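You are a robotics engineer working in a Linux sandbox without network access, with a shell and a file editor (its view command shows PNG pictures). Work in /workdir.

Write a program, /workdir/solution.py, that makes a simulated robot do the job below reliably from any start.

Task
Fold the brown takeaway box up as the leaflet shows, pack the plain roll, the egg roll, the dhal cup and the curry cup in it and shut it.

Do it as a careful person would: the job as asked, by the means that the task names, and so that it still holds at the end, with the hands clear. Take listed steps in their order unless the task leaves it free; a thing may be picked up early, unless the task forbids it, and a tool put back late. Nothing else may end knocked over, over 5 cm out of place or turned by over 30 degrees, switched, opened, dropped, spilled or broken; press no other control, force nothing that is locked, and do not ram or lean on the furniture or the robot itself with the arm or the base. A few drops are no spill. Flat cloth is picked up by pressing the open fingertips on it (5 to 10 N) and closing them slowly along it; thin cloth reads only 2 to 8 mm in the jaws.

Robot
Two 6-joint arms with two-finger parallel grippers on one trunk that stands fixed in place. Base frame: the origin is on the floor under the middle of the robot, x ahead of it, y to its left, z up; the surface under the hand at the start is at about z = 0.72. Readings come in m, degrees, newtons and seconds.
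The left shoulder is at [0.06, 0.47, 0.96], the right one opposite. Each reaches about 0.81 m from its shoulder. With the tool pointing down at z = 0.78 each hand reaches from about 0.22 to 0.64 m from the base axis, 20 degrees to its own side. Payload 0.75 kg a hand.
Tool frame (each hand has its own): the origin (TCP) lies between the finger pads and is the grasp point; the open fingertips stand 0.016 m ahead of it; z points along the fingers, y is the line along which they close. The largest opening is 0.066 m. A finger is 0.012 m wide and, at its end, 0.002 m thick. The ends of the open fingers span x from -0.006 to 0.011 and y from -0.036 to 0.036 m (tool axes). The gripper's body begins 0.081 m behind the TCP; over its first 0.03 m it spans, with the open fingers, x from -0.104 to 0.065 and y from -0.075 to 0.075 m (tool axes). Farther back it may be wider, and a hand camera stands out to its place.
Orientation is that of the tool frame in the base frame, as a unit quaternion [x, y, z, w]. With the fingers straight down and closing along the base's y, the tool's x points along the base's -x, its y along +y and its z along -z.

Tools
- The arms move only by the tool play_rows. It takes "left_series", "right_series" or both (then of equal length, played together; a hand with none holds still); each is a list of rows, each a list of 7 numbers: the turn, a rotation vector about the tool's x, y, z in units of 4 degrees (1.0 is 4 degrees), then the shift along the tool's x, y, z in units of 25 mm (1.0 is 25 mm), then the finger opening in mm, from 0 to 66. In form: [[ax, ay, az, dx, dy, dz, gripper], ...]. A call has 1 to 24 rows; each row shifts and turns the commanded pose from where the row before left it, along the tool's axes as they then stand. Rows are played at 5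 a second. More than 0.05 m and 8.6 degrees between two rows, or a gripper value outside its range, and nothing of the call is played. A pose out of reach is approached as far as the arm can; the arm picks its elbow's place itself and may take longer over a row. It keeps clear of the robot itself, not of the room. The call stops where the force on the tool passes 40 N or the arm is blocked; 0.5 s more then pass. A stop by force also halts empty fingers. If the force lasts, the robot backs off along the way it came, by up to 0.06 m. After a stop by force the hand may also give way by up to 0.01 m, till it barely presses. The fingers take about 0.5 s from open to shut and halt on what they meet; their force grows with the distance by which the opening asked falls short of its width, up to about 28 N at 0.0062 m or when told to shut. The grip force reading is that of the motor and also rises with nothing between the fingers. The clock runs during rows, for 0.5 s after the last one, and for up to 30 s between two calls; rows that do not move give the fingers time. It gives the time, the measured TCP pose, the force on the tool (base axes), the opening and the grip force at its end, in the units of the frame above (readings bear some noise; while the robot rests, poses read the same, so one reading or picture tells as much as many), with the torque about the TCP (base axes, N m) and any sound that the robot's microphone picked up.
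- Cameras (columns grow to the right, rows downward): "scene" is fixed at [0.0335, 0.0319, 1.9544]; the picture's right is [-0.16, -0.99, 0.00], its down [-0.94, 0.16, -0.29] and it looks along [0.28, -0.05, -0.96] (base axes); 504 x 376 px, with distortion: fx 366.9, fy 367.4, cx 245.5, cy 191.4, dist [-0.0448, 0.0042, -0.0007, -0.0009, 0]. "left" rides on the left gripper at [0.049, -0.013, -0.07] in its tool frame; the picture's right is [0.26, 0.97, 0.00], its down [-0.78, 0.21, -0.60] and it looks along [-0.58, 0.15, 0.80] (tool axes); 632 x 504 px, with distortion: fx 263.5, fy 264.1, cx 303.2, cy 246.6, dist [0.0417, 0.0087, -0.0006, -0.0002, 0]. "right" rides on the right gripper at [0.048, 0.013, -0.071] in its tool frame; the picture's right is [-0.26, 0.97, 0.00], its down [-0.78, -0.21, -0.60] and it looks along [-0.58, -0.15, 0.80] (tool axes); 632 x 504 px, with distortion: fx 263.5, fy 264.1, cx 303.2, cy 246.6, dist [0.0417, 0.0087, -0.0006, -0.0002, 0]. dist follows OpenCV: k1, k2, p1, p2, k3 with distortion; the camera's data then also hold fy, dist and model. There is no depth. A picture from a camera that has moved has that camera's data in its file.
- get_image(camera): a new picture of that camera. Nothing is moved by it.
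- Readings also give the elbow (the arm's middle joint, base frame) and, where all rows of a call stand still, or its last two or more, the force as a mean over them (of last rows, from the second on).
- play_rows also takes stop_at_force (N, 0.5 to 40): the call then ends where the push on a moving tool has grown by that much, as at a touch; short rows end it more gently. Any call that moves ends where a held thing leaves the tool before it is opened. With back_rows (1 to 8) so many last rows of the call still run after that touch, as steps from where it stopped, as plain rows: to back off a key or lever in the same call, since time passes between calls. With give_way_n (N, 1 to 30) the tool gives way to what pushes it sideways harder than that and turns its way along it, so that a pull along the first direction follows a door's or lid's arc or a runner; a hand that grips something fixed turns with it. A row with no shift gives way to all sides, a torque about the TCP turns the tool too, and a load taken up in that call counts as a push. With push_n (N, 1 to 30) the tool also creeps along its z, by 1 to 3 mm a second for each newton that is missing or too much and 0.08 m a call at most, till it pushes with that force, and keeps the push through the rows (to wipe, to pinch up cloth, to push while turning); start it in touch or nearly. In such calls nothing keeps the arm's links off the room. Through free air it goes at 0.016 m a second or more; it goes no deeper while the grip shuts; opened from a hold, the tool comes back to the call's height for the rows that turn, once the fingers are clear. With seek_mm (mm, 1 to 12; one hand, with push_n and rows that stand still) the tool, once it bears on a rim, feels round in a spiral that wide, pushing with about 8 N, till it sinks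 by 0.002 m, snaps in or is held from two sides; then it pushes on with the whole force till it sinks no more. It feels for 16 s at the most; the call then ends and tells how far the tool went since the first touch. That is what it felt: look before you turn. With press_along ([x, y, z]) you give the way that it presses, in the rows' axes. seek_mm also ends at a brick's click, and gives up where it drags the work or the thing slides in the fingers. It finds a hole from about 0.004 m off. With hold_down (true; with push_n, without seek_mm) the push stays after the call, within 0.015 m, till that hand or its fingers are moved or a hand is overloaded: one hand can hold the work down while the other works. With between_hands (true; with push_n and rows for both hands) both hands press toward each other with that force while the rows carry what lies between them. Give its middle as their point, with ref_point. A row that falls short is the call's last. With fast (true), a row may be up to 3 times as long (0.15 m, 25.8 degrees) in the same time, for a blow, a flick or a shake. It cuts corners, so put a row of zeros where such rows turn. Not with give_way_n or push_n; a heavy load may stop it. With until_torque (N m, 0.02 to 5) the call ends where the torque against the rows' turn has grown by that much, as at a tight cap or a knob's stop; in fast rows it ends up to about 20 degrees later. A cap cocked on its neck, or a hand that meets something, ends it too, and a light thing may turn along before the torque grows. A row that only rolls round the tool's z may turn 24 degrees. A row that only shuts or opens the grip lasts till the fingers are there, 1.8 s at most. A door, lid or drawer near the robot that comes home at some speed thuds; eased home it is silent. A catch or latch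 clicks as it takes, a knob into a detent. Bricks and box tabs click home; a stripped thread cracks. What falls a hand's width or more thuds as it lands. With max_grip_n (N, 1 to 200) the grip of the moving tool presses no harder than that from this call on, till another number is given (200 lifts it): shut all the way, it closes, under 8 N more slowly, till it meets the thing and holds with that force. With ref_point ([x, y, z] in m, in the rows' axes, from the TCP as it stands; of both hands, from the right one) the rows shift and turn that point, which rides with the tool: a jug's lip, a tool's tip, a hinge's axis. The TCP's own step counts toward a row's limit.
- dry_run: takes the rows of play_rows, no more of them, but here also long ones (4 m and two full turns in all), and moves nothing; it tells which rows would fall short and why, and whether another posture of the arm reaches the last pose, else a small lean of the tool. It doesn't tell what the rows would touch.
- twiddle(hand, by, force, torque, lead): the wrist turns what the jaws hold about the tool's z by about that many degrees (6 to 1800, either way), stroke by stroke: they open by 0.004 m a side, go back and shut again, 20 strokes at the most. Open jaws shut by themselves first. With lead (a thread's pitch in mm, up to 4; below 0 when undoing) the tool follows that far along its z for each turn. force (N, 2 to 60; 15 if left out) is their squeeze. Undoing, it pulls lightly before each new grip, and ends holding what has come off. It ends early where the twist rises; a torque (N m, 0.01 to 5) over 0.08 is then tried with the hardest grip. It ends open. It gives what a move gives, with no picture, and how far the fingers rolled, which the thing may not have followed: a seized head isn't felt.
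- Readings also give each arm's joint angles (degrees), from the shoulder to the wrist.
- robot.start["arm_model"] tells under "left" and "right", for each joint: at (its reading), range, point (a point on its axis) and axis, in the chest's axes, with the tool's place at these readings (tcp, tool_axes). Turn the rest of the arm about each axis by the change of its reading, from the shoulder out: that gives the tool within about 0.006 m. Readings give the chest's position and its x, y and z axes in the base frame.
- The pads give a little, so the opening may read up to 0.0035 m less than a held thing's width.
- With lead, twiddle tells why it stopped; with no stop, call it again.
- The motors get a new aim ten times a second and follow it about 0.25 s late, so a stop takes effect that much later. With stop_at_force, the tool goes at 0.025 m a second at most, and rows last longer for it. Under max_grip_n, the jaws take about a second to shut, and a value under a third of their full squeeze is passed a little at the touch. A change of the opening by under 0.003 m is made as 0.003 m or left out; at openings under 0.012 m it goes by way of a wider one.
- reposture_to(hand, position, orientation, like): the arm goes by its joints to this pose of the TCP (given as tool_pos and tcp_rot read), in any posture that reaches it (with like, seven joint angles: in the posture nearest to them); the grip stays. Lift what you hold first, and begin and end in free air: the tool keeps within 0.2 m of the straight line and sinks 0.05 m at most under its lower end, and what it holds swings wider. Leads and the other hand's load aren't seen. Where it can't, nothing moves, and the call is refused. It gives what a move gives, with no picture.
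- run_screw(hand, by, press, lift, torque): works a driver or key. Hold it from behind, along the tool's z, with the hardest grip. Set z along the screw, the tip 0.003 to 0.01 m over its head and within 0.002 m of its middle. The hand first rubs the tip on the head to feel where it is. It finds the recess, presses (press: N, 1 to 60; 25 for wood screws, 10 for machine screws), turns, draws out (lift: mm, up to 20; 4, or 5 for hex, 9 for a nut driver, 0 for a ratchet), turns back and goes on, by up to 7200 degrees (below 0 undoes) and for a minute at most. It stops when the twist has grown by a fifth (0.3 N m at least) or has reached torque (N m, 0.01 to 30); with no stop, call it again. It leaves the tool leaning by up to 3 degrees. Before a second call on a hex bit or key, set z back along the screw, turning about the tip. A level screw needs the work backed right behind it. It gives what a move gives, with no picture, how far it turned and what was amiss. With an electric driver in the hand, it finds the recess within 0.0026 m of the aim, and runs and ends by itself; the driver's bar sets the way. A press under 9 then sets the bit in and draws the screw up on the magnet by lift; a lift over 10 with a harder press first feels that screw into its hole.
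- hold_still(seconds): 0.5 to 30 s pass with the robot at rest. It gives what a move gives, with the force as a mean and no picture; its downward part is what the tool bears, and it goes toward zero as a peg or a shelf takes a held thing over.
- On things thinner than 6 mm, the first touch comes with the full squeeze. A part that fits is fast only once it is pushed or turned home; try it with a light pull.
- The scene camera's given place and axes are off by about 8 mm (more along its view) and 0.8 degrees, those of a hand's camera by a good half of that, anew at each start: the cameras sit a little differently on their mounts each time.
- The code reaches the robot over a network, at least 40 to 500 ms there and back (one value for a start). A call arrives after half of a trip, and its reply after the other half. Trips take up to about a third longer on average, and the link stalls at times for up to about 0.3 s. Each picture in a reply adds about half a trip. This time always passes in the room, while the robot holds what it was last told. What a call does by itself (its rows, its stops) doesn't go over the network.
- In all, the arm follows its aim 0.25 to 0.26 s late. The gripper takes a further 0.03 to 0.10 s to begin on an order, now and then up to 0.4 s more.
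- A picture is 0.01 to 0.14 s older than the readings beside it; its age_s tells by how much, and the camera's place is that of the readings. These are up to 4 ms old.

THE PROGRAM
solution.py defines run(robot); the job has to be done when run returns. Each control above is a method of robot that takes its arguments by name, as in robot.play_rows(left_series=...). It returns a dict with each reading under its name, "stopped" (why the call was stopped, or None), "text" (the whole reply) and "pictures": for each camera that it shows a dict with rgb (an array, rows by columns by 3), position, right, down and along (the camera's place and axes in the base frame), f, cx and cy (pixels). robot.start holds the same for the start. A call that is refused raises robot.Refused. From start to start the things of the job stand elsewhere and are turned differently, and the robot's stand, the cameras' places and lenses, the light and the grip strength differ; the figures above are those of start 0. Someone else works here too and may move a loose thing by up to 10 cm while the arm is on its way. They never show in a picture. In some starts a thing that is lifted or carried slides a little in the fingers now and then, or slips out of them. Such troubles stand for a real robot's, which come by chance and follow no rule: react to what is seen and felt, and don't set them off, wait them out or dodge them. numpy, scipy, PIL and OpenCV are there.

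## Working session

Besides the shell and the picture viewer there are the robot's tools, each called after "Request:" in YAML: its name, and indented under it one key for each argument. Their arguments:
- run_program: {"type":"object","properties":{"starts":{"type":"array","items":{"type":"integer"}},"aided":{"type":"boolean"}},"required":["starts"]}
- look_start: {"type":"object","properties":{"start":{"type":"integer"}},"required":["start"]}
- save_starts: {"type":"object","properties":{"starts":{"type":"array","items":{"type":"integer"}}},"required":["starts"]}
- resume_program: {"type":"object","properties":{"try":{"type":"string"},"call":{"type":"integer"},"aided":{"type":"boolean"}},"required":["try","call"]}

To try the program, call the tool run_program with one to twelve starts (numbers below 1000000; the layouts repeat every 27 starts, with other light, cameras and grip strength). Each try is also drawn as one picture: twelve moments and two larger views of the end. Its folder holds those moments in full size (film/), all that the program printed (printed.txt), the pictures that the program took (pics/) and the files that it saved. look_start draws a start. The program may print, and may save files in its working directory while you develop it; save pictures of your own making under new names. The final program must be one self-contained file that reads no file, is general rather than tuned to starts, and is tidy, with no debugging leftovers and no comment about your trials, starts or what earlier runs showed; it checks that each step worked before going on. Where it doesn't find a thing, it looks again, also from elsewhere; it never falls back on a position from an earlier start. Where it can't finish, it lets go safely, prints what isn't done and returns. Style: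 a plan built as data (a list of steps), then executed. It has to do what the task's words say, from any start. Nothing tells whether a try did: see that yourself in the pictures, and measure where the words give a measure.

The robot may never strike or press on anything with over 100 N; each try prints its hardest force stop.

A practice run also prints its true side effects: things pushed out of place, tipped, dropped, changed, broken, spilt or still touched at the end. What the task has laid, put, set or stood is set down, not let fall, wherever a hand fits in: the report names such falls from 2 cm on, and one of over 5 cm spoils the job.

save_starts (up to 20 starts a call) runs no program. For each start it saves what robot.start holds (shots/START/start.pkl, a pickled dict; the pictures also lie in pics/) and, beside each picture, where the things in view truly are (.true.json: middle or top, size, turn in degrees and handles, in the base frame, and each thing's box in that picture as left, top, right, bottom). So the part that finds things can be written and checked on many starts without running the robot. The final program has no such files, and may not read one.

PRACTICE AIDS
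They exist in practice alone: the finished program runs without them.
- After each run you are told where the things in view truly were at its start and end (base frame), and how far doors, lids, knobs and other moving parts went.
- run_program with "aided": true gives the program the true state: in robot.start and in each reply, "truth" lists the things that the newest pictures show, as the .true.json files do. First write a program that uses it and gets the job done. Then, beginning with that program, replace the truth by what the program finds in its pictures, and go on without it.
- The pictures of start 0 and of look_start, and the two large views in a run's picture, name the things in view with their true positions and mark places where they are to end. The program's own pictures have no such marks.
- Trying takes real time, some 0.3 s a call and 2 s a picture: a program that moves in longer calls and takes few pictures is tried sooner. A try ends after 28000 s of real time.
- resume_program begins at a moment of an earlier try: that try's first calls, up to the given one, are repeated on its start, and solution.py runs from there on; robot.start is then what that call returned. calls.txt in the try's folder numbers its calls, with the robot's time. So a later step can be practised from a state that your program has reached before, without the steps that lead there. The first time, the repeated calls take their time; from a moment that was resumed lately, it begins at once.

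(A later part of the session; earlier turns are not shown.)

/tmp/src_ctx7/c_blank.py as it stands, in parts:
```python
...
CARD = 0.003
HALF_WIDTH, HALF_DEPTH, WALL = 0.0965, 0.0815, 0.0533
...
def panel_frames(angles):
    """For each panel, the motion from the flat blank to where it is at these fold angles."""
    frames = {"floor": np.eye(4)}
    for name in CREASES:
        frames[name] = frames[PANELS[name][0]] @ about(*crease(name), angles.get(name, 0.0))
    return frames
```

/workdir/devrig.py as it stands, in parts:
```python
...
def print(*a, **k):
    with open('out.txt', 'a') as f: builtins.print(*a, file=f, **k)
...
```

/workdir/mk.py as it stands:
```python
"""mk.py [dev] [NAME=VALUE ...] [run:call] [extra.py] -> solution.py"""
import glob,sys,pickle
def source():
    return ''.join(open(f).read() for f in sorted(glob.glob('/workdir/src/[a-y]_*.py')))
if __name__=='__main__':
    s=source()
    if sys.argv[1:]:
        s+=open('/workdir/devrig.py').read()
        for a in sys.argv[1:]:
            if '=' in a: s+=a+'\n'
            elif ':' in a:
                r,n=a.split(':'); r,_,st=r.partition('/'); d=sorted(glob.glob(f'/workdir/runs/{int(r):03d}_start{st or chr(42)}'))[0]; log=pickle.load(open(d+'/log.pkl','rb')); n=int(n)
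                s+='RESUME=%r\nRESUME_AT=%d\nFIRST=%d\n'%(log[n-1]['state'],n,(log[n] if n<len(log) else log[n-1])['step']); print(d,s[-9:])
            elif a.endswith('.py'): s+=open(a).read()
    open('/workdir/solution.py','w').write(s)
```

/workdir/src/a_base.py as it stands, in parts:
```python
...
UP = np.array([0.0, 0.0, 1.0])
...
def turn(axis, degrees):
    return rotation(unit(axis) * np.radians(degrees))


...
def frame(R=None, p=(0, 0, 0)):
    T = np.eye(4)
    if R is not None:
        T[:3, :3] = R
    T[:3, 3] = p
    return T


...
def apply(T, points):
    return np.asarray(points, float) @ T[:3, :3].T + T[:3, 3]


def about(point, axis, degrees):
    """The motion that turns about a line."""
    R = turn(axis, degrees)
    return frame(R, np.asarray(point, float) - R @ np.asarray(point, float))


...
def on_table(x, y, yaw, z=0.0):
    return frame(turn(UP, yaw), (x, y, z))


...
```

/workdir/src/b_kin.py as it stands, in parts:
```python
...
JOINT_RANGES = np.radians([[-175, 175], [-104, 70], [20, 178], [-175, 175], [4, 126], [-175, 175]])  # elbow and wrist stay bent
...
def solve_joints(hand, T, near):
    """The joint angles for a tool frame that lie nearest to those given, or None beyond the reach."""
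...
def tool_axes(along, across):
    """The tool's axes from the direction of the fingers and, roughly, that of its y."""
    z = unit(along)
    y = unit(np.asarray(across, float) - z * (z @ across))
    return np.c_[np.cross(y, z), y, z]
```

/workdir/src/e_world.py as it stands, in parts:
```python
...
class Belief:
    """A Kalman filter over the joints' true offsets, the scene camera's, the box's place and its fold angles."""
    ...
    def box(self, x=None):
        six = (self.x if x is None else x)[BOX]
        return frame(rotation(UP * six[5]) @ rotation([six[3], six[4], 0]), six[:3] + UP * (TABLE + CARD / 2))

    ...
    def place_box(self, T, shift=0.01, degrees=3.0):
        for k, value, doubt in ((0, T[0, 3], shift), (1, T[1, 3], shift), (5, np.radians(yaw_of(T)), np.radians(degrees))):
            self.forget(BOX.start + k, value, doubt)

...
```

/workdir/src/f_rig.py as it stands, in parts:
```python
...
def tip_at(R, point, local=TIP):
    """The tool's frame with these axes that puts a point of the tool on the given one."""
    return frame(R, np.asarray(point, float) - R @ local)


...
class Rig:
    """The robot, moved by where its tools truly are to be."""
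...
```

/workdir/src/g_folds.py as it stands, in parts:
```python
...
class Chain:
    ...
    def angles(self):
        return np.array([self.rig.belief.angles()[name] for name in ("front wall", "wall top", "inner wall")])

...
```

Request:
run_program:
  starts: [17,0,13]
  aided: true

```text
start 17: the program ran to its end; ended at 567 s after 261 calls; force stops 1, the hardest at 52 N; side effects: order box inner is still touched; picture: runs/070_start17/film.png
truly, at the start (base frame, m): brown takeaway box middle [0.417, 0.207, 0.721], turned -3.0 degrees; plain roll middle [0.489, -0.044, 0.733], turned -88.0 degrees; brown takeaway box inside top [0.417, 0.209, 0.723], turned -3.0 degrees; egg roll middle [0.553, -0.154, 0.733], turned -91.0 degrees; dhal cup middle [0.33, -0.102, 0.734], turned 67.0 degrees; curry cup middle [0.422, -0.109, 0.734], turned -92.0 degrees; brown takeaway box front wall middle [0.413, 0.099, 0.721], turned to -0.0 degrees (shut 90.0, open 0.0); brown takeaway box wall top middle [0.411, 0.069, 0.721], turned to -0.0 degrees (shut 90.0, open 0.0); brown takeaway box left side middle [0.294, 0.213, 0.721], turned to -0.0 degrees (shut 90.0, open 0.0); brown takeaway box left front ear middle [0.29, 0.105, 0.721], turned to -0.0 degrees (shut 90.0, open 0.0); brown takeaway box inner wall middle [0.41, 0.04, 0.721], turned to -0.0 degrees (shut 90.0, open 0.0); brown takeaway box back wall middle [0.422, 0.316, 0.721], turned to -0.0 degrees (shut 90.0, open 0.0); brown takeaway box right side middle [0.54, 0.202, 0.721], turned to 0.0 degrees (shut 90.0, open 0.0); brown takeaway box right front ear middle [0.536, 0.095, 0.721], turned to -0.0 degrees (shut 90.0, open 0.0); brown takeaway box left back ear middle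 [0.299, 0.32, 0.721], turned to 0.0 degrees (shut 90.0, open 0.0); brown takeaway box right back ear middle [0.545, 0.31, 0.721], turned to 0.0 degrees (shut 90.0, open 0.0)
truly, at the end (base frame, m): brown takeaway box middle [0.417, 0.208, 0.721], turned 2.0 degrees; plain roll middle [0.489, -0.044, 0.733], turned -88.0 degrees; brown takeaway box inside top [0.417, 0.21, 0.723], turned 2.0 degrees; egg roll middle [0.553, -0.154, 0.733], turned -91.0 degrees; dhal cup middle [0.33, -0.102, 0.734], turned 67.0 degrees; curry cup middle [0.422, -0.109, 0.734], turned -92.0 degrees; brown takeaway box wall top middle [0.419, 0.137, 0.775], turned to 58.3 degrees (shut 90.0, open 0.0); brown takeaway box inner wall middle [0.418, 0.165, 0.786], turned to 4.1 degrees (shut 90.0, open 0.0); brown takeaway box front wall middle [0.419, 0.13, 0.748], turned to 97.9 degrees (shut 90.0, open 0.0); brown takeaway box right front ear middle [0.501, 0.151, 0.753], turned to 128.0 degrees (shut 90.0, open 0.0); brown takeaway box right side middle [0.521, 0.212, 0.747], turned to 73.7 degrees (shut 90.0, open 0.0); brown takeaway box left front ear middle [0.337, 0.145, 0.754], turned to 127.2 degrees (shut 90.0, open 0.0); brown takeaway box left side middle [0.312, 0.204, 0.747], turned to 73.2 degrees (shut 90.0, open 0.0); brown takeaway box right back ear middle [0.49, 0.295, 0.755], turned to 78.8 degrees (shut 90.0, open 0.0); brown takeaway box left back ear middle [0.338, 0.286, 0.755], turned to 85.4 degrees (shut 90.0, open 0.0); brown takeaway box back wall middle [0.413, 0.316, 0.721], turned to 0.0 degrees (shut 90.0, open 0.0)
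truly, parts that move: brown takeaway box front wall turns from 90 (shut) to 0 (open) degrees: -0 at the start, -0.1 to 101.3 on the way, 97.9 at the end; brown takeaway box wall top turns from 90 (shut) to 0 (open) degrees: -0 at the start, -0 to 62 on the way, 58.3 at the end; brown takeaway box left side turns from 90 (shut) to 0 (open) degrees: -0 at the start, -0 to 140 on the way, 73.2 at the end; brown takeaway box left front ear turns from 90 (shut) to 0 (open) degrees: -0 at the start, -11.1 to 150.9 on the way, 127.2 at the end; brown takeaway box inner wall turns from 90 (shut) to 0 (open) degrees: -0 at the start, -0 to 13.1 on the way, 4.1 at the end; brown takeaway box back wall turns from 90 (shut) to 0 (open) degrees: -0 at the start, -2 to 0.1 on the way, 0 at the end; brown takeaway box right side turns from 90 (shut) to 0 (open) degrees: 0 at the start, 0 to 136.4 on the way, 73.7 at the end; brown takeaway box right front ear turns from 90 (shut) to 0 (open) degrees: -0 at the start, -3.7 to 143.9 on the way, 128 at the end

start 0: the program ran to its end; ended at 601 s after 245 calls; force stops 1, the hardest at 40 N; side effects: none; picture: runs/070_start0/film.png
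truly, at the start (base frame, m): brown takeaway box middle [0.371, 0.312, 0.721], turned 9.0 degrees; plain roll middle [0.619, 0.075, 0.733], turned 6.0 degrees; brown takeaway box inside top [0.371, 0.314, 0.723], turned 9.0 degrees; egg roll middle [0.47, -0.033, 0.733], turned -77.0 degrees; dhal cup middle [0.456, 0.054, 0.734], turned -112.0 degrees; curry cup middle [0.315, 0.034, 0.734], turned -126.0 degrees; brown takeaway box back wall middle [0.354, 0.419, 0.721], turned to -0.0 degrees (shut 90.0, open 0.0); brown takeaway box right back ear middle [0.476, 0.438, 0.721], turned to 0.0 degrees (shut 90.0, open 0.0); brown takeaway box right side middle [0.493, 0.332, 0.721], turned to 0.0 degrees (shut 90.0, open 0.0); brown takeaway box left back ear middle [0.233, 0.399, 0.721], turned to 0.0 degrees (shut 90.0, open 0.0); brown takeaway box left side middle [0.25, 0.293, 0.721], turned to -0.0 degrees (shut 90.0, open 0.0); brown takeaway box lid middle [0.338, 0.521, 0.721], turned to -0.0 degrees (shut 90.0, open 0.0); brown takeaway box front wall middle [0.388, 0.205, 0.721], turned to -0.0 degrees (shut 90.0, open 0.0); brown takeaway box right lid wing middle [0.448, 0.542, 0.721], turned to 0.0 degrees (shut 90.0, open 0.0); brown takeaway box wall top middle [0.393, 0.176, 0.721], turned to -0.0 degrees (shut 90.0, open 0.0); brown takeaway box right front ear middle [0.51, 0.226, 0.721], turned to -0.0 degrees (shut 90.0, open 0.0)
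truly, at the end (base frame, m): brown takeaway box middle [0.412, 0.288, 0.722], turned 0.0 degrees; plain roll middle [0.619, 0.075, 0.733], turned 6.0 degrees; brown takeaway box inside top [0.412, 0.29, 0.723], turned 0.0 degrees; egg roll middle [0.47, -0.033, 0.733], turned -77.0 degrees; dhal cup middle [0.456, 0.054, 0.734], turned -112.0 degrees; curry cup middle [0.315, 0.034, 0.734], turned -126.0 degrees; brown takeaway box left side middle [0.312, 0.288, 0.748], turned to 81.9 degrees (shut 90.0, open 0.0); brown takeaway box left back ear middle [0.341, 0.369, 0.752], turned to 85.5 degrees (shut 90.0, open 0.0); brown takeaway box left front ear middle [0.34, 0.209, 0.752], turned to 88.9 degrees (shut 90.0, open 0.0); brown takeaway box back wall middle [0.412, 0.396, 0.722], turned to -0.1 degrees (shut 90.0, open 0.0); brown takeaway box front wall middle [0.411, 0.18, 0.722], turned to 0.1 degrees (shut 90.0, open 0.0); brown takeaway box wall top middle [0.411, 0.15, 0.722], turned to 0.8 degrees (shut 90.0, open 0.0); brown takeaway box right back ear middle [0.484, 0.372, 0.752], turned to 78.7 degrees (shut 90.0, open 0.0); brown takeaway box right front ear middle [0.483, 0.207, 0.752], turned to 85.3 degrees (shut 90.0, open 0.0); brown takeaway box right side middle [0.513, 0.288, 0.748], turned to 80.7 degrees (shut 90.0, open 0.0); brown takeaway box inner wall middle [0.411, 0.12, 0.722], turned to 0.0 degrees (shut 90.0, open 0.0)
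truly, parts that move: brown takeaway box back wall turns from 90 (shut) to 0 (open) degrees: -0 at the start, -0.2 to 0.1 on the way, -0.1 at the end; brown takeaway box right back ear turns from 90 (shut) to 0 (open) degrees: 0 at the start, -8.2 to 134.5 on the way, 78.7 at the end; brown takeaway box right side turns from 90 (shut) to 0 (open) degrees: 0 at the start, 0 to 138.6 on the way, 80.7 at the end; brown takeaway box left back ear turns from 90 (shut) to 0 (open) degrees: 0 at the start, -7.4 to 143.9 on the way, 85.5 at the end; brown takeaway box left side turns from 90 (shut) to 0 (open) degrees: -0 at the start, -0 to 138.2 on the way, 81.9 at the end; brown takeaway box lid turns from 90 (shut) to 0 (open) degrees: -0 at the start, -0 to -0 on the way, 0 at the end; brown takeaway box front wall turns from 90 (shut) to 0 (open) degrees: -0 at the start, -0 to 0.4 on the way, 0.1 at the end; brown takeaway box right lid wing turns from 90 (shut) to 0 (open) degrees: 0 at the start, 0 to 0 on the way, 0 at the end

start 13: the program ran to its end; ended at 646 s after 289 calls; force stops 0; side effects: order box front is still touched; order box inner is still touched; picture: runs/070_start13/film.png
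truly, at the start (base frame, m): brown takeaway box middle [0.49, 0.261, 0.721], turned -5.0 degrees; plain roll middle [0.568, 0.015, 0.733], turned -95.0 degrees; brown takeaway box inside top [0.49, 0.262, 0.723], turned -5.0 degrees; egg roll middle [0.619, -0.104, 0.733], turned -90.0 degrees; dhal cup middle [0.407, 0.043, 0.734], turned 21.0 degrees; curry cup middle [0.463, -0.063, 0.734], turned 141.0 degrees; brown takeaway box inner wall middle [0.475, 0.094, 0.721], turned to -0.0 degrees (shut 90.0, open 0.0); brown takeaway box left side middle [0.367, 0.272, 0.721], turned to 0.0 degrees (shut 90.0, open 0.0); brown takeaway box wall top middle [0.477, 0.123, 0.721], turned to -0.0 degrees (shut 90.0, open 0.0); brown takeaway box left front ear middle [0.358, 0.164, 0.721], turned to -0.0 degrees (shut 90.0, open 0.0); brown takeaway box left back ear middle [0.377, 0.379, 0.721], turned to 0.0 degrees (shut 90.0, open 0.0); folded orange t-shirt middle [0.569, -0.322, 0.749], turned -89.0 degrees; brown takeaway box front wall middle [0.48, 0.153, 0.721], turned to -0.0 degrees (shut 90.0, open 0.0); folded orange t-shirt middle [0.576, -0.319, 0.729], turned -91.0 degrees; brown takeaway box back wall middle [0.499, 0.369, 0.721], turned to -0.0 degrees (shut 90.0, open 0.0); brown takeaway box right front ear middle [0.603, 0.143, 0.721], turned to -0.0 degrees (shut 90.0, open 0.0)
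truly, at the end (base frame, m): brown takeaway box middle [0.446, 0.184, 0.806], turned -2.0 degrees; plain roll middle [0.568, 0.015, 0.733], turned -95.0 degrees; brown takeaway box inside top [0.446, 0.186, 0.807], turned -2.0 degrees; egg roll middle [0.619, -0.104, 0.733], turned -90.0 degrees; dhal cup middle [0.408, 0.038, 0.734], turned 20.0 degrees; curry cup middle [0.463, -0.063, 0.734], turned 141.0 degrees; brown takeaway box inner wall middle [0.442, 0.124, 0.849], turned to 94.2 degrees (shut 90.0, open 0.0); brown takeaway box front wall middle [0.442, 0.102, 0.836], turned to 86.0 degrees (shut 90.0, open 0.0); brown takeaway box right front ear middle [0.511, 0.105, 0.84], turned to 89.2 degrees (shut 90.0, open 0.0); brown takeaway box wall top middle [0.441, 0.104, 0.865], turned to 42.7 degrees (shut 90.0, open 0.0); brown takeaway box right side middle [0.542, 0.182, 0.837], turned to 87.6 degrees (shut 90.0, open 0.0); brown takeaway box left front ear middle [0.374, 0.109, 0.834], turned to 89.2 degrees (shut 90.0, open 0.0); brown takeaway box left side middle [0.347, 0.188, 0.828], turned to 87.6 degrees (shut 90.0, open 0.0); brown takeaway box right back ear middle [0.516, 0.268, 0.833], turned to 77.9 degrees (shut 90.0, open 0.0); brown takeaway box left back ear middle [0.379, 0.268, 0.826], turned to 84.9 degrees (shut 90.0, open 0.0); brown takeaway box back wall middle [0.45, 0.292, 0.8], turned to -1.6 degrees (shut 90.0, open 0.0)
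truly, parts that move: brown takeaway box inner wall turns from 90 (shut) to 0 (open) degrees: -0 at the start, -0 to 118.9 on the way, 94.2 at the end; brown takeaway box left side turns from 90 (shut) to 0 (open) degrees: 0 at the start, 0 to 139.5 on the way, 87.6 at the end; brown takeaway box wall top turns from 90 (shut) to 0 (open) degrees: -0 at the start, -0 to 61.3 on the way, 42.7 at the end; brown takeaway box left front ear turns from 90 (shut) to 0 (open) degrees: -0 at the start, -10 to 150.9 on the way, 89.2 at the end; brown takeaway box left back ear turns from 90 (shut) to 0 (open) degrees: 0 at the start, -10 to 147.6 on the way, 84.9 at the end; brown takeaway box front wall turns from 90 (shut) to 0 (open) degrees: -0 at the start, -0 to 92.7 on the way, 86 at the end; brown takeaway box back wall turns from 90 (shut) to 0 (open) degrees: -0 at the start, -2 to 0.1 on the way, -1.6 at the end; brown takeaway box right front ear turns from 90 (shut) to 0 (open) degrees: -0 at the start, -10.6 to 145.3 on the way, 89.2 at the end
```

```bash
cd /workdir; python3 sm.py 70
```

```text
070_start0 0@0 1@27 2@67 3@74 4@74 [#98 stopped in row 5 (left hand): the force on the tool passed its limit ] 5@124 6@124 [#135 l BAD] 7@156 [#166 l BAD] [#166 l BAD] 8@188 9@208 10@238 11@245 
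   !! Trouble: the left hand does not reach there 
   end (after #245, 751s) RS=81 LS=82 RFE=85 LFE=89 RBE=79 LBE=86 FW=0 WT=1 IW=0 BW=-0 lid=0 RLW=0 LLW=0 LF=0
070_start13 0@0 1@27 2@68 3@75 4@118 5@118 6@126 [#137 l BAD] [#137 l BAD] 7@159 [#169 l BAD] [#169 l BAD] 8@191 9@211 10@241 11@248 12@257 13@264 
   !! Trouble: the tabs did not click 
   end (after #289, 799s) RS=88 LS=88 RFE=89 LFE=89 RBE=78 LBE=85 FW=86 WT=43 IW=94 BW=-2 lid=-0 RLW=0 LLW=0 LF=-0
070_start17 0@0 1@23 2@65 3@72 4@72 5@113 6@113 7@145 8@175 9@195 10@225 11@225 12@234 13@241 [#261 stopped in row 6 (left hand): the force on the tool passed its limit ] 
   !! Stopped: a move was stopped: stopped in row 6 (left hand): the force on the tool passed its limit at 52 N (the readings are from after the stop); the commanded pose is now the measured o 
   end (after #261, 723s) RS=74 LS=73 RFE=128 LFE=128 RBE=79 LBE=85 FW=98 WT=58 IW=4 BW=-0 lid=-0 RLW=0 LLW=0 LF=-0
```

```bash
cd /workdir; python3 sm.py 70/17 s11-13;  python3 sm.py 70/13 s12-13; python3 sm.py 70/0 c127-138; python3 sm.py 70/0 c160-168; python3 sm.py 70/0 c243-246
```

```text
== 11 fold the front wall up (after #225, 631s)
#226 travel<tilt_box l -100,78,78 e0,0,1 F1,0,3 w29.7/0 |
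#227 LOOK l m0.82 at 423,252,-4 err 6,-7,-0.6 RS=81(78)
#228 tilt_box l -68,79,26 e0,0,0 F-3,2,3 w29.7/0 |
#229 tilt_box l -57,80,15 e4,1,1 F-5,3,9 w1.8/33 |
#230 tilt_box l -60,-56,159 e1,1,1 F-2,4,4 w1.8/33 | box=414,194,800,-5,74 BW=-2 FW=74
#231 tilt_box |
#232 tilt_box l -60,81,14 e0,1,1 F0,0,7 w29.7/0 | box=417,258,-4 BW=0 FW=40 LBE=85
#233 tilt_box l -104,76,87 e3,-2,2 F4,-2,-3 w29.9/0 | LS=78
#234 LOOK l m0.85 at 422,251,-5 err 5,-7,-0.7 LS=76(78) FW=40(40)
== 12 bring the box near the right arm (after #234, 668s)
#235 travel<bring_box l -104,0,83 e1,0,0 F0,-1,2 w39.8/0 |
#236 LOOK l m0.88 at 423,251,-5 err 6,-7,-0.6
#237 bring_box l -102,1,31 e0,0,0 F-4,3,2 w35.9/0 |
#238 bring_box l -101,2,32 e0,2,0 F-3,2,0 w1.8/33 | box=414,258,-3 LS=90
#239 bring_box l -102,1,32 e-1,1,0 F-3,5,2 w1.8/33 | box=411,206,1
#240 bring_box l -106,0,87 e0,0,0 F0,1,-4 w66.0/0 | LS=83
#241 LOOK l m0.89 at 417,200,0 err 6,-6,-0.7
== 13 fold the wall top and the inner wall over (after #241, 680s)
#242 travel<roll_over l -57,9,80 e0,0,0 F0,-1,2 w0.0/26 |
#243 LOOK l m0.89 at 416,199,0 err 5,-7,-0.7
#244 travel<roll_over r -60,-228,145 e-1,2,0 F-2,-1,2 w0.0/25 |
#245 LOOK r m0.80 at 417,201,1 err 6,-5,-0.5
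#246 roll_over r -55,-206,114 e0,0,0 F0,1,3 w0.0/26 |
#247 LOOK r m0.97 at 418,203,1 err 7,-3,-0.2
#248 work<roll_over l -56,8,1 e-1,0,0 F-3,4,30 w0.0/25 |
#249 roll_over r -58,-196,66 e-3,0,-1 F-4,-5,3 w0.0/25 |
#250 roll_over r -58,-164,43 e-1,0,0 F-4,-6,3 w0.0/26 |
#251 sweep<roll_over r -59,-84,93 e-4,2,2 F-4,-8,3 w0.0/25 | FW=90 IW=3 RFE=90 WT=4
#252 sweep<roll_over r -61,-56,83 e-6,3,0 F-6,-10,9 w0.0/25 | FW=97 IW=13 LFE=127 LS=75 RFE=132 WT=22
#253 sweep<roll_over r -59,-38,69 e-4,5,14 F-10,-21,22 w0.0/25 | FW=101 LFE=136 LS=72 RFE=143 RS=73 WT=51
#254 work<roll_over l -55,8,70 e0,-1,0 F0,1,-4 w0.0/26 | box=413,208,1 LFE=138 RFE=139
#255 roll_over l 28,-50,93 e-2,1,-2 F-5,2,3 w29.9/0 | WT=54
#256 work<roll_over l 28,-64,74 e-1,0,-1 F-5,2,2 w29.9/0 |
#257 work<roll_over l 31,-63,69 e1,-1,5 F-4,0,13 w28.8/0 | LFE=141 RFE=141 WT=57
#258 roll_over r -53,-61,78 e2,-1,-3 F5,7,-5 w0.0/25 | IW=9 WT=59
#259 roll_over r -56,-169,217 e1,-3,1 F5,6,-2 w0.0/25 |
#260 work<roll_over l 34,-77,55 e4,3,4 F-3,3,15 w55.7/0 | box=414,210,2 IW=5 WT=62
#261 work<roll_over l 37,-73,62 e0,0,0 F-2,2,3 w37.7/0 | box=417,208,2 FW=98 LFE=128 RFE=128 WT=58 >> row 6 : the force on the tool passed its limit at 52 N (the readings are from after the 
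!! <run_path>.Stopped: a move was stopped: row 6 : the force on the tool passed its limit at 52 N (the readings are from after the stop)
== end (after #261, 723s) RS=74 LS=73 RFE=128 LFE=128 RBE=79 LBE=85 FW=98 WT=58 IW=4 BW=-0 lid=-0 RLW=0 LLW=0 LF=-0

== 12 bring the box near the right arm (after #257, 728s)
#258 travel<bring_box l -109,-2,82 e-1,-1,0 F1,0,2 w39.8/0 |
#259 LOOK l m0.94 at 443,267,-1 err 3,4,-0.3
#260 bring_box l -100,1,32 e0,0,0 F-5,2,2 w35.8/0 |
#261 bring_box l -98,-1,32 e2,-1,0 F3,0,2 w1.8/33 | LS=90
#262 bring_box l -100,1,32 e1,1,1 F-4,6,5 w1.8/33 | box=438,196,0
#263 bring_box l -105,0,86 e0,0,0 F0,0,-3 w65.8/0 | LS=83
#264 LOOK l m0.96 at 444,199,0 err 6,3,0.4
== 13 fold the wall top and the inner wall over (after #264, 742s)
#265 travel<roll_over l -55,9,79 e0,0,0 F1,-1,2 w0.0/26 |
#266 LOOK l m0.77 at 443,200,0 err 5,4,0.3
#267 travel<roll_over r -64,-230,146 e-2,1,-1 F-5,-6,0 w0.0/26 |
#268 LOOK r m0.87 at 442,201,0 err 4,5,0.3
#269 roll_over r -61,-199,122 e0,0,0 F0,1,2 w0.0/26 |
#270 LOOK r m0.92 at 442,202,1 err 4,6,0.6
#271 work<roll_over l -56,9,1 e-1,0,0 F-4,1,26 w0.0/26 |
#272 roll_over r -62,-191,72 e1,0,0 F-3,-4,3 w0.0/26 |
#273 roll_over r -55,-165,44 e0,0,0 F-4,-5,3 w0.0/26 |
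#274 sweep<roll_over r -59,-84,90 e-4,3,-1 F-5,-10,2 w0.0/26 | FW=90 IW=4 RFE=90 WT=4
#275 sweep<roll_over r -63,-55,81 e-8,3,-3 F-5,-11,6 w0.0/26 | FW=93 IW=13 LFE=111 RFE=106 WT=35
#276 sweep<roll_over r -57,-38,65 e-2,5,10 F-4,-6,13 w0.0/26 | IW=42 WT=45
#277 work<roll_over l -57,8,69 e-2,0,-1 F-1,0,-4 w0.0/26 | LFE=108
#278 roll_over l 27,-48,92 e-3,2,-2 F-6,2,2 w30.0/0 | WT=48
#279 work<roll_over l 26,-64,74 e-1,0,-1 F-5,3,3 w30.0/0 |
#280 work<roll_over l 31,-62,67 e1,1,2 F-7,1,12 w28.8/0 | IW=48
#281 roll_over r -59,-58,77 e0,0,-7 F5,8,-4 w0.0/26 |
#282 roll_over r -84,-144,235 e-1,2,-1 F4,7,-1 w0.0/26 |
#283 work<roll_over l 35,-76,53 e5,3,1 F-4,3,11 w55.6/0 | box=440,199,0 LS=85 RS=85 WT=50
#284 work<roll_over l 38,-72,54 e8,-9,34 F-5,1,35 w38.7/2 | box=443,196,0 IW=70 LFE=105 RFE=104 WT=36
#285 work<roll_over l 34,-69,11 e4,-1,3 F-5,4,6 w27.6/2 | FW=90 IW=100 LFE=92 LS=87 RFE=92 RS=87 WT=59
#286 work<roll_over l 32,-75,10 e2,3,0 F-7,8,2 w8.3/27 | box=440,199,724,0,1 IW=119
#287 work<roll_over l 32,-78,8 e2,0,6 F1,-2,32 w8.7/29 | box=440,197,0 WT=61
#288 work<roll_over l 31,-76,7 e1,2,-1 F-7,7,2 w30.6/4 | box=443,189,724,-1,1 FW=88 IW=104 LFE=89 RFE=89 WT=48
#289 work<roll_over l 30,-75,96 e0,3,-4 F0,1,-4 w40.6/4 | box=446,184,806,-2,4 FW=86 IW=94 WT=43
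!! <run_path>.Trouble: the tabs did not click
== end (after #289, 799s) RS=88 LS=88 RFE=89 LFE=89 RBE=78 LBE=85 FW=86 WT=43 IW=94 BW=-2 lid=-0 RLW=0 LLW=0 LF=-0

#127 LOOK l m0.99 at 428,290,-0 err 0,5,-0.2
#128 draw_ear l 96,-89,64 e0,0,0 F-6,4,2 w65.8/0 |
#129 touch_down<draw_ear l 96,-90,11 e0,0,-1 F-3,2,2 w65.8/0 |
#130 touch_down<draw_ear l 100,-90,6 e3,-1,1 F-3,2,17 w65.8/0 |
#131 draw_ear l 64,-77,3 e-3,3,1 F-1,-2,12 w3.1/13 | box=427,305,-12 RFE=76 RS=89
#132 draw_ear |
#133 draw_ear l 77,-90,3 e1,2,1 F-7,5,7 w35.0/1 | RFE=41 RS=82
#134 draw_ear l 78,-94,83 e1,-2,1 F1,0,-2 w34.8/0 |
#135 LOOK l m0.45 BAD at 427,303,-5 err -1,-2,6.3 RS=87(82) RFE=45(41)
#135 LOOK l m0.97 at 428,310,-11 err 0,5,0.3 RS=81(82) RFE=41(41)
#136 travel<draw_ear l 78,-83,85 e0,-1,1 F7,-2,-2 w65.8/0 |
#137 travel<draw_ear l 79,-81,81 e0,0,0 F1,0,2 w65.8/0 |
#138 LOOK l m1.00 at 429,310,-11 err 1,5,0.1
#160 touch_down<draw_ear l -96,-88,12 e0,0,0 F-2,0,2 w66.0/0 |
#161 touch_down<draw_ear l -97,-91,3 e0,-2,-1 F0,0,15 w66.0/0 |
#162 draw_ear l -69,-78,1 e-2,1,-1 F4,-2,7 w2.2/24 | box=447,339,-3 LFE=75 LS=90
#163 draw_ear | box=446,341,-4
#164 draw_ear l -79,-91,2 e-3,0,0 F5,-1,-3 w35.0/1 | box=448,340,-3 LFE=40 LS=82
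#165 draw_ear l -76,-93,85 e0,-2,2 F0,0,-3 w35.0/0 |
#166 LOOK l m0.16 BAD at 452,329,-17 err 4,-11,-13.6 LS=83(82) LFE=52(40) RBE=15(-0)
#166 LOOK l m0.54 BAD at 453,344,-7 err 5,4,-3.6 LS=77(82) LFE=40(40) RBE=15(-0)
#167 travel<draw_ear l -63,15,225 e-1,-1,2 F-1,0,-3 w66.0/0 |
#168 LOOK l m0.98 at 449,346,-3 err 1,6,0.2 LS=81(82) LFE=40(40) RBE=14(-0)
#243 bring_box l -100,1,32 e1,1,0 F-2,2,2 w2.0/28 | box=412,288,0
#244 bring_box l -105,-1,88 e1,-1,1 F0,1,-3 w66.0/0 | LS=82
#245 LOOK l m0.96 at 414,292,0 err 2,4,0.3
== 11 fold the front wall up (after #245, 751s)
!! <run_path>.Trouble: the left hand does not reach there
== end (after #245, 751s) RS=81 LS=82 RFE=85 LFE=89 RBE=79 LBE=86 FW=0 WT=1 IW=0 BW=-0 lid=0 RLW=0 LLW=0 LF=0
```

```bash
cd /workdir; for r in 044 049 050 051 052; do echo "--- $r"; cut -c1-200 runs/${r}_start17/out.txt | sed 's/aim \[[^]]*\]//; s/err \[[^]]*\] \[[^]]*\]//' | tr -s ' ' | tail -n 22; done
```

```text
--- 044
#190 landed FTI [36, 1, 1] w 61.9 0.1 A [40. 32.] B [102. 25.] F [2. 2.] FW=36 box=422,195,-1
#191 half FTI [45, 8, 8] w 19.6 1.8 A [26. 46.] B [46. 44.] F [ 9. -1.] FW=45 IW=8 WT=8 box=422,210,-1
#192 up FTI [67, 12, 11] w 2.1 19.8 A [ 1. 56.] B [ 3. 56.] F [7. 1.] FW=67 IW=11 WT=12 box=422,215,0
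#193 35 FTI [64, 42, 16] w 2.3 20.0 A [-2. 54.] B [-0. 56.] F [2. 8.] FW=64 IW=16 WT=42 box=422,217,-1
#194 72 FTI [58, 89, 13] w 2.1 20.1 A [-1. 48.] B [-0. 50.] F [0. 7.] FW=58 IW=13 WT=89 box=422,218,-1
#195 held FTI [58, 91, 11] w 2.1 20.0 A [-1. 47.] B [-1. 49.] F [1. 6.] WT=91 box=422,218,-1
#196 back FTI [39, 52, 4] w 29.9 0.0 A [13. 43.] B [43. 43.] F [-7. 1.] FW=39 IW=4 WT=52 box=419,209,0
#198 look left m 0.80 [0.4193 0.2074] -0.1 LLW=2(0) | TRUE box=419,209,0
#200 look left m 0.65 [0.4195 0.2068] 0.8 LLW=2(0) | TRUE box=419,209,0
#202 pinched FTI [39, 52, 4] w 1.8 33.3 A [38. 65.] B [39. 65.] F [-6. 1.] box=417,210,1
#203 turned FTI [66, 88, 10] w 1.8 32.8 A [-31. 59.] B [-31. 60.] F [-1. 3.] FW=66 IW=10 LFE=91 WT=88 box=415,233,2,t1
#204 opened FTI [58, 94, 9] w 36.3 2.0 A [-47. 25.] B [-33. 59.] F [1. 7.] FW=58 WT=94 box=414,241,1
#205 righted FTI [50, 97, 9] w 35.9 0.4 A [-71. 62.] B [-36. 58.] F [-4. 3.] FW=50 WT=97 box=412,246,1
#206 level FTI [48, 105, 9] w 35.4 0.0 A [-71. 58.] B [-35. 54.] F [ 2. 18.] FW=48 LS=89 RFE=88 RS=91 WT=105 box=412,246,1
#207 shut FTI [20, 124, 11] w 0.0 26.1 A [-43. 46.] B [-43. 46.] F [5. 1.] FW=20 IW=11 LFE=98 RFE=99 WT=124 box=411,251,2
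#208 swapped FTI [25, 91, 6] w 40.3 1.1 A [-46. 41.] B [-6. 47.] F [-4. 3.] FW=25 IW=6 LFE=90 RFE=86 WT=91 box=411,251,2
#209 down FTI [30, 65, 4] w 29.0 0.0 A [-34. 23.] B [-5. 22.] F [-3. 2.] FW=30 IW=4 WT=65 box=410,264,1
#210 in FTI [28, 66, 4] w 12.6 7.5 A [-16. 22.] B [-4. 22.] F [-6. 3.] FW=28 box=412,260,1
#211 deep FTI [1, 84, 4] w 9.2 2.8 A [-8. 4.] B [1. 4.] F [-2. 4.] FW=1 WT=84 box=413,263,1
#212 squeezed FTI [1, 88, 3] w 2.3 33.3 A [-4. 3.] B [-2. 3.] F [-1. 3.] WT=88 box=412,265,1
#213 open FTI [1, 64, 3] w 30.1 0.1 A [-18. 3.] B [12. 3.] F [-2. -0.] WT=64 box=412,270,1
#215 look left m 0.89 [0.4141 0.2684] 0.6 LLW=2(0) | TRUE FW=12 box=412,270,1
--- 049
#205 start FTI [90, 67, 43] w 56.6 0.4 A [-39. 46.] B [17. 41.] F [-6. 5.] FW=90 IW=43 LBE=84 LFE=94 LS=87 RBE=84 RFE=93 RS=87 WT=67 box=421,196,-1
#206 44 FTI [88, 90, 50] w 34.0 3.1 A [-35. 27.] B [-1. 26.] F [1. 4.] FW=88 IW=50 LFE=90 LS=90 RFE=90 RS=90 WT=90 box=421,202,-1
 >> #207 stopped in row 3 (left hand): the held thing left the tool; the commanded pose is now the measured one []
#208 62 FTI [89, 97, 59] w 24.8 2.1 A [-25. 21.] B [-1. 22.] F [2. 5.] IW=59 WT=97 box=422,202,-1
 >> #209 stopped in row 3 (left hand): the held thing left the tool; the commanded pose is now the measured one []
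#210 70 FTI [89, 92, 70] w 19.8 26.3 A [-22. 21.] B [-3. 21.] F [-6. 4.] IW=70 WT=92 box=422,202,0
#211 78 FTI [89, 91, 72] w 19.6 19.1 A [-20. 21.] B [ 0. 21.] F [-7. 6.] box=423,200,0
#212 90 FTI [89, 85, 81] w 17.7 27.4 A [-17. 21.] B [ 1. 21.] F [-7. 9.] IW=81 WT=85 box=424,199,0
#213 squeezed FTI [89, 84, 82] w 17.5 27.2 A [-17. 21.] B [ 1. 21.] F [-7. 9.] box=424,199,0
#214 pressed FTI [89, 82, 84] w 17.0 25.8 A [-17. 21.] B [ 0. 21.] F [-4. 23.] IW=84 WT=82 box=424,199,0
#215 open FTI [89, 81, 87] w 20.0 10.8 A [-9. 12.] B [11. 12.] F [-3. 1.] IW=87 WT=81 box=422,189,-1,t1
#216 open FTI [56, 53, 46] w 60.3 0.3 A [-40. 19.] B [21. 19.] F [ 7. -4.] FW=56 IW=46 RFE=88 WT=53 box=424,206,0
#218 look left m 0.89 [0.4246 0.2065] 0.5 LLW=3(0) | TRUE FW=52 box=424,208,1
--- 050
#205 start FTI [90, 67, 43] w 56.6 0.4 A [-39. 46.] B [17. 41.] F [-6. 5.] FW=90 IW=43 LBE=84 LFE=94? LS=87 RBE=84 RFE=93? RS=87 WT=67 box=421,196,-1
#206 at edge FTI [91, 74, 43] w 53.6 0.7 A [-50. 35.] B [ 4. 34.] F [7. 2.] WT=74 box=421,196,-1
#207 off edge FTI [90, 78, 47] w 50.4 0.9 A [-48. 18.] B [ 2. 18.] F [1. 5.] IW=47 WT=78 box=423,199,-1
 >> #208 stopped in row 3 (left hand): the held thing left the tool; the commanded pose is now the measured one []
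#209 40 FTI [87, 73, 69] w 40.3 1.8 A [-37. 9.] B [4. 9.] F [-1. 2.] FW=87 IW=69 WT=73 box=426,197,-1
#210 28 FTI [88, 55, 101] w 27.6 27.4 A [-26. 8.] B [1. 8.] F [-6. 1.] BW=-2 IW=101 lid=-2 WT=55 box=424,200,-1,t3
#211 16 FTI [90, 38, 121] w 23.7 27.3 A [-19. 8.] B [5. 8.] F [-7. 1.] FW=90 IW=121 WT=38 box=424,195,-1,t4
#212 squeezed FTI [90, 37, 122] w 23.5 27.0 A [-16. 8.] B [7. 8.] F [-4. 2.] box=424,193,-1,t4
#213 pressed FTI [90, 35, 125] w 22.8 30.5 A [-16. 3.] B [7. 3.] F [-6. 27.] IW=125 WT=35 box=423,193,-1
#214 open FTI [90, 35, 126] w 22.8 30.9 A [-16. 2.] B [7. 2.] F [ 4. -1.] box=424,192,0
#215 open FTI [90, 36, 124] w 29.7 0.0 A [-17. 4.] B [12. 4.] F [-2. -2.] box=423,195,0
#216 open FTI [90, 36, 124] w 59.8 0.1 A [-42. 18.] B [18. 18.] F [ 5. -4.] BW=-2 box=422,218,0
#218 look left m 0.00 [0.424 0.221] 0.0 RFE=85(93) LFE=89(94) LLW=3(0) | TRUE LS=89 box=424,221,0
--- 051
#205 start FTI [90, 67, 43] w 56.6 0.4 A [-39. 46.] B [17. 41.] F [-6. 5.] FW=90 IW=43 LBE=84 LFE=94? LS=87 RBE=84 RFE=93? RS=87 WT=67 box=421,196,-1
#206 near edge FTI [91, 72, 42] w 52.7 0.4 A [-50. 38.] B [ 3. 38.] F [6. 0.] WT=72 box=421,197,-1
#207 38 FTI [90, 90, 46] w 38.0 0.9 A [-38. 26.] B [ 0. 26.] F [-5. 6.] IW=46 LS=89 RS=89 WT=90 box=422,200,-1
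 >> #208 stopped in row 3 (left hand): the held thing left the tool; the commanded pose is now the measured one []
#209 28 FTI [89, 97, 53] w 27.1 4.5 A [-25. 24.] B [ 3. 24.] F [0. 3.] IW=53 WT=97 box=422,198,-1
#210 18 FTI [89, 96, 64] w 20.0 14.1 A [-19. 24.] B [ 1. 24.] F [-7. 5.] FW=89 IW=64 box=421,200,0
#211 squeezed FTI [89, 94, 67] w 19.1 30.4 A [-18. 25.] B [ 1. 25.] F [-8. 6.] IW=67 WT=94 box=422,199,0
#212 pressed FTI [89, 93, 69] w 18.6 29.6 A [-17. 25.] B [ 1. 25.] F [-12. 36.] IW=69 box=422,198,0
#213 open FTI [89, 92, 70] w 18.9 28.6 A [-15. 25.] B [ 4. 25.] F [-7. 15.] WT=92 box=424,196,0
#214 open FTI [89, 92, 61] w 29.9 0.8 A [-19. 17.] B [11. 18.] F [-2. 4.] IW=61 box=424,189,0
#215 open FTI [56, 54, 37] w 60.0 0.4 A [-40. 20.] B [20. 20.] F [ 7. -3.] FW=56 IW=37 WT=54 box=421,207,0
#217 look left m 0.97 [0.4213 0.2083] -0.5 RFE=85(93) LFE=89(94) LLW=3(0) | TRUE FW=52 box=421,210,0
--- 052
#205 start FTI [90, 67, 43] w 56.6 0.4 A [-39. 46.] B [17. 41.] F [-6. 5.] FW=90 IW=43 LBE=84 LFE=94? LS=87 RBE=84 RFE=93? RS=87 WT=67 box=421,196,-1
#206 near edge FTI [91, 72, 42] w 52.7 0.4 A [-50. 38.] B [ 3. 38.] F [6. 0.] WT=72 box=421,197,-1
#207 38 FTI [90, 96, 47] w 36.6 4.1 A [-35. 20.] B [ 1. 22.] F [4. 4.] IW=47 LS=90 RS=90 WT=96 box=422,200,-1
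#208 28 FTI [90, 97, 60] w 29.2 1.0 A [-27. 10.] B [ 2. 14.] F [-3. 6.] IW=60 box=423,199,-1
#209 18 FTI [90, 70, 104] w 13.8 14.7 A [-16. 11.] B [-2. 12.] F [-6. 4.] IW=104 WT=70 box=423,202,-1
#210 squeezed FTI [90, 70, 110] w 8.5 18.3 A [-11. 12.] B [-2. 12.] F [-6. 3.] IW=110 LS=88 box=423,202,-1,t1
#211 rolled FTI [90, 70, 110] w 8.5 18.8 A [-9. 13.] B [-1. 12.] F [-6. 2.] box=423,202,-1,t7
#212 back FTI [90, 76, 104] w 8.7 19.8 A [-9. 12.] B [-1. 12.] F [ 6. -2.] IW=104 WT=76 box=422,200,-1
 >> #213 None ['heard: click, click']
#213 pressed FTI [90, 80, 100] w 8.3 33.1 A [-12. 8.] B [-4. 8.] F [-11. 28.] IW=100 WT=80 box=421,203,-1
#214 open FTI [90, 80, 100] w 14.3 0.0 A [-11. 7.] B [3. 7.] F [ 2. -2.] box=422,201,-1
#215 open FTI [90, 80, 100] w 30.1 0.0 A [-20. 8.] B [10. 8.] F [ 1. -3.] box=422,201,-1
#216 open FTI [90, 80, 100] w 60.3 0.0 A [-42. 17.] B [18. 17.] F [ 6. -3.] box=422,201,-1
#218 look left m 0.86 [0.4228 0.198 ] -0.6 RFE=85(93) LFE=89(94) LLW=3(0) | TRUE box=422,201,-1
```

```bash
cd /workdir; cat > tt.py <<'E'
import mk,numpy as np,pickle,glob
g={}; exec(mk.source(),g); globals().update(g)
def load(r,st,n):
    d=glob.glob(f'/workdir/runs/{r:03d}_start{st}')[0]; log=pickle.load(open(d+'/log.pkl','rb'))
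    dd,b,truth=pickle.loads(log[n-1]['state']); rig=Rig.__new__(Rig); vars(rig).update(dd); rig.belief=Belief(); vars(rig.belief).update(b); return rig,log,truth
E
cat > /tmp/a.py <<'E'
from tt import *
rig,log,truth=load(70,0,245)
print(np.degrees(rig.belief.x[:12]).round(1))
for name in ("left back ear","right back ear"):
  sx=-1 if 'left' in name else 1
  for bx,by in ((.415,.21),(.415,.25),(.415,.29),(.415,.33),(.46,.25),(.46,.33)):
    rig.belief.place_box(on_table(bx,by,0)); out=[]
    for pitch in (0,10,15,20,25,30):
        ear = rig.belief.box() @ panel_frames(rig.belief.angles())[name]
        along = turn(ear[:3, 2], -sx*pitch) @ ear[:3, 0]*-sx
        best=[]
        for flip in (0,1):
            axes = tool_axes(along, ear[:3, 2]); axes = axes if (axes[:, 0] @ ear[:3, 1] < 0)!=flip else axes @ turn(UP, 180)
            G=tip_at(axes, apply(ear, (sx*0.1015, 0.0782 + 0.038, 0))); box=rig.belief.box()
            P=[frame(p=-along*.075)@G]+[about(apply(box, (0, -HALF_DEPTH, -CARD / 2)), box[:3, 0], a)@G for a in np.linspace(0,76,20)]
            b=(-99,'')
            for roll in (-2,2):
                q=np.array([0,0,1.57,0,1.57,roll]); Q=[]
                for T in P:
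                    q=solve_joints('left',T,q)
                    if q is None: break
                    Q.append(q-rig.belief.x[:6])
                if q is None: continue
                Q=np.array(Q); r=np.degrees(np.minimum(Q-JOINT_RANGES[:,0],JOINT_RANGES[:,1]-Q)); k=np.unravel_index(r.argmin(),r.shape)
                b=max(b,(round(r.min()),f'j{k[1]}@{k[0]}'))
            best.append(b)
        out.append(f'{pitch}:{best[0][0]}{best[0][1]}')
    print(name[0],bx,by,*out)
E
PYTHONPATH=. python3 /tmp/a.py
```

```text
Traceback (most recent call last):
  File "/tmp/a.py", line 1, in <module>
    from tt import *
  File "/workdir/tt.py", line 2, in <module>
    g={}; exec(mk.source(),g); globals().update(g)
          ~~~~^^^^^^^^^^^^^^^
  File "<string>", line 4, in <module>
ModuleNotFoundError: No module named 'cv2'
```

```bash
cd /workdir; cp /tmp/a.py a_.py; python3 a_.py
```

```text
[ 0.1  0.1 -0.2  1.1  0.7 -2.2  0.8  0.1  0.  -1.8 -1.2 -0. ]
l 0.415 0.21 0:-5j4@20 10:4j4@20 15:9j4@20 20:12j4@20 25:16j4@20 30:10j5@1
l 0.415 0.25 0:3j4@20 10:7j4@1 15:10j4@1 20:17j4@0 25:9j5@1 30:2j5@1
l 0.415 0.29 0:10j4@20 10:4j4@1 15:10j4@1 20:9j5@1 25:2j5@1 30:-3j5@1
l 0.415 0.33 0:8j4@1 10:2j4@1 15:5j4@0 20:2j5@1 25:-2j5@1 30:-6j5@1
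l 0.46 0.25 0:2j4@20 10:7j4@1 15:8j4@1 20:13j4@1 25:17j5@1 30:8j5@1
l 0.46 0.33 0:13j4@1 10:1j4@1 15:5j4@1 20:6j4@0 25:3j5@1 30:-1j5@1
r 0.415 0.21 0:-99 10:-99 15:-99 20:-99 25:-99 30:-99
r 0.415 0.25 0:-99 10:-99 15:-99 20:-99 25:-99 30:-99
r 0.415 0.29 0:-99 10:-99 15:-99 20:-99 25:-99 30:-99
r 0.415 0.33 0:-12j5@1 10:-99 15:-99 20:-99 25:-99 30:-99
r 0.46 0.25 0:-99 10:-99 15:-99 20:-99 25:-99 30:-99
r 0.46 0.33 0:-99 10:-99 15:-99 20:-99 25:-99 30:-99
```

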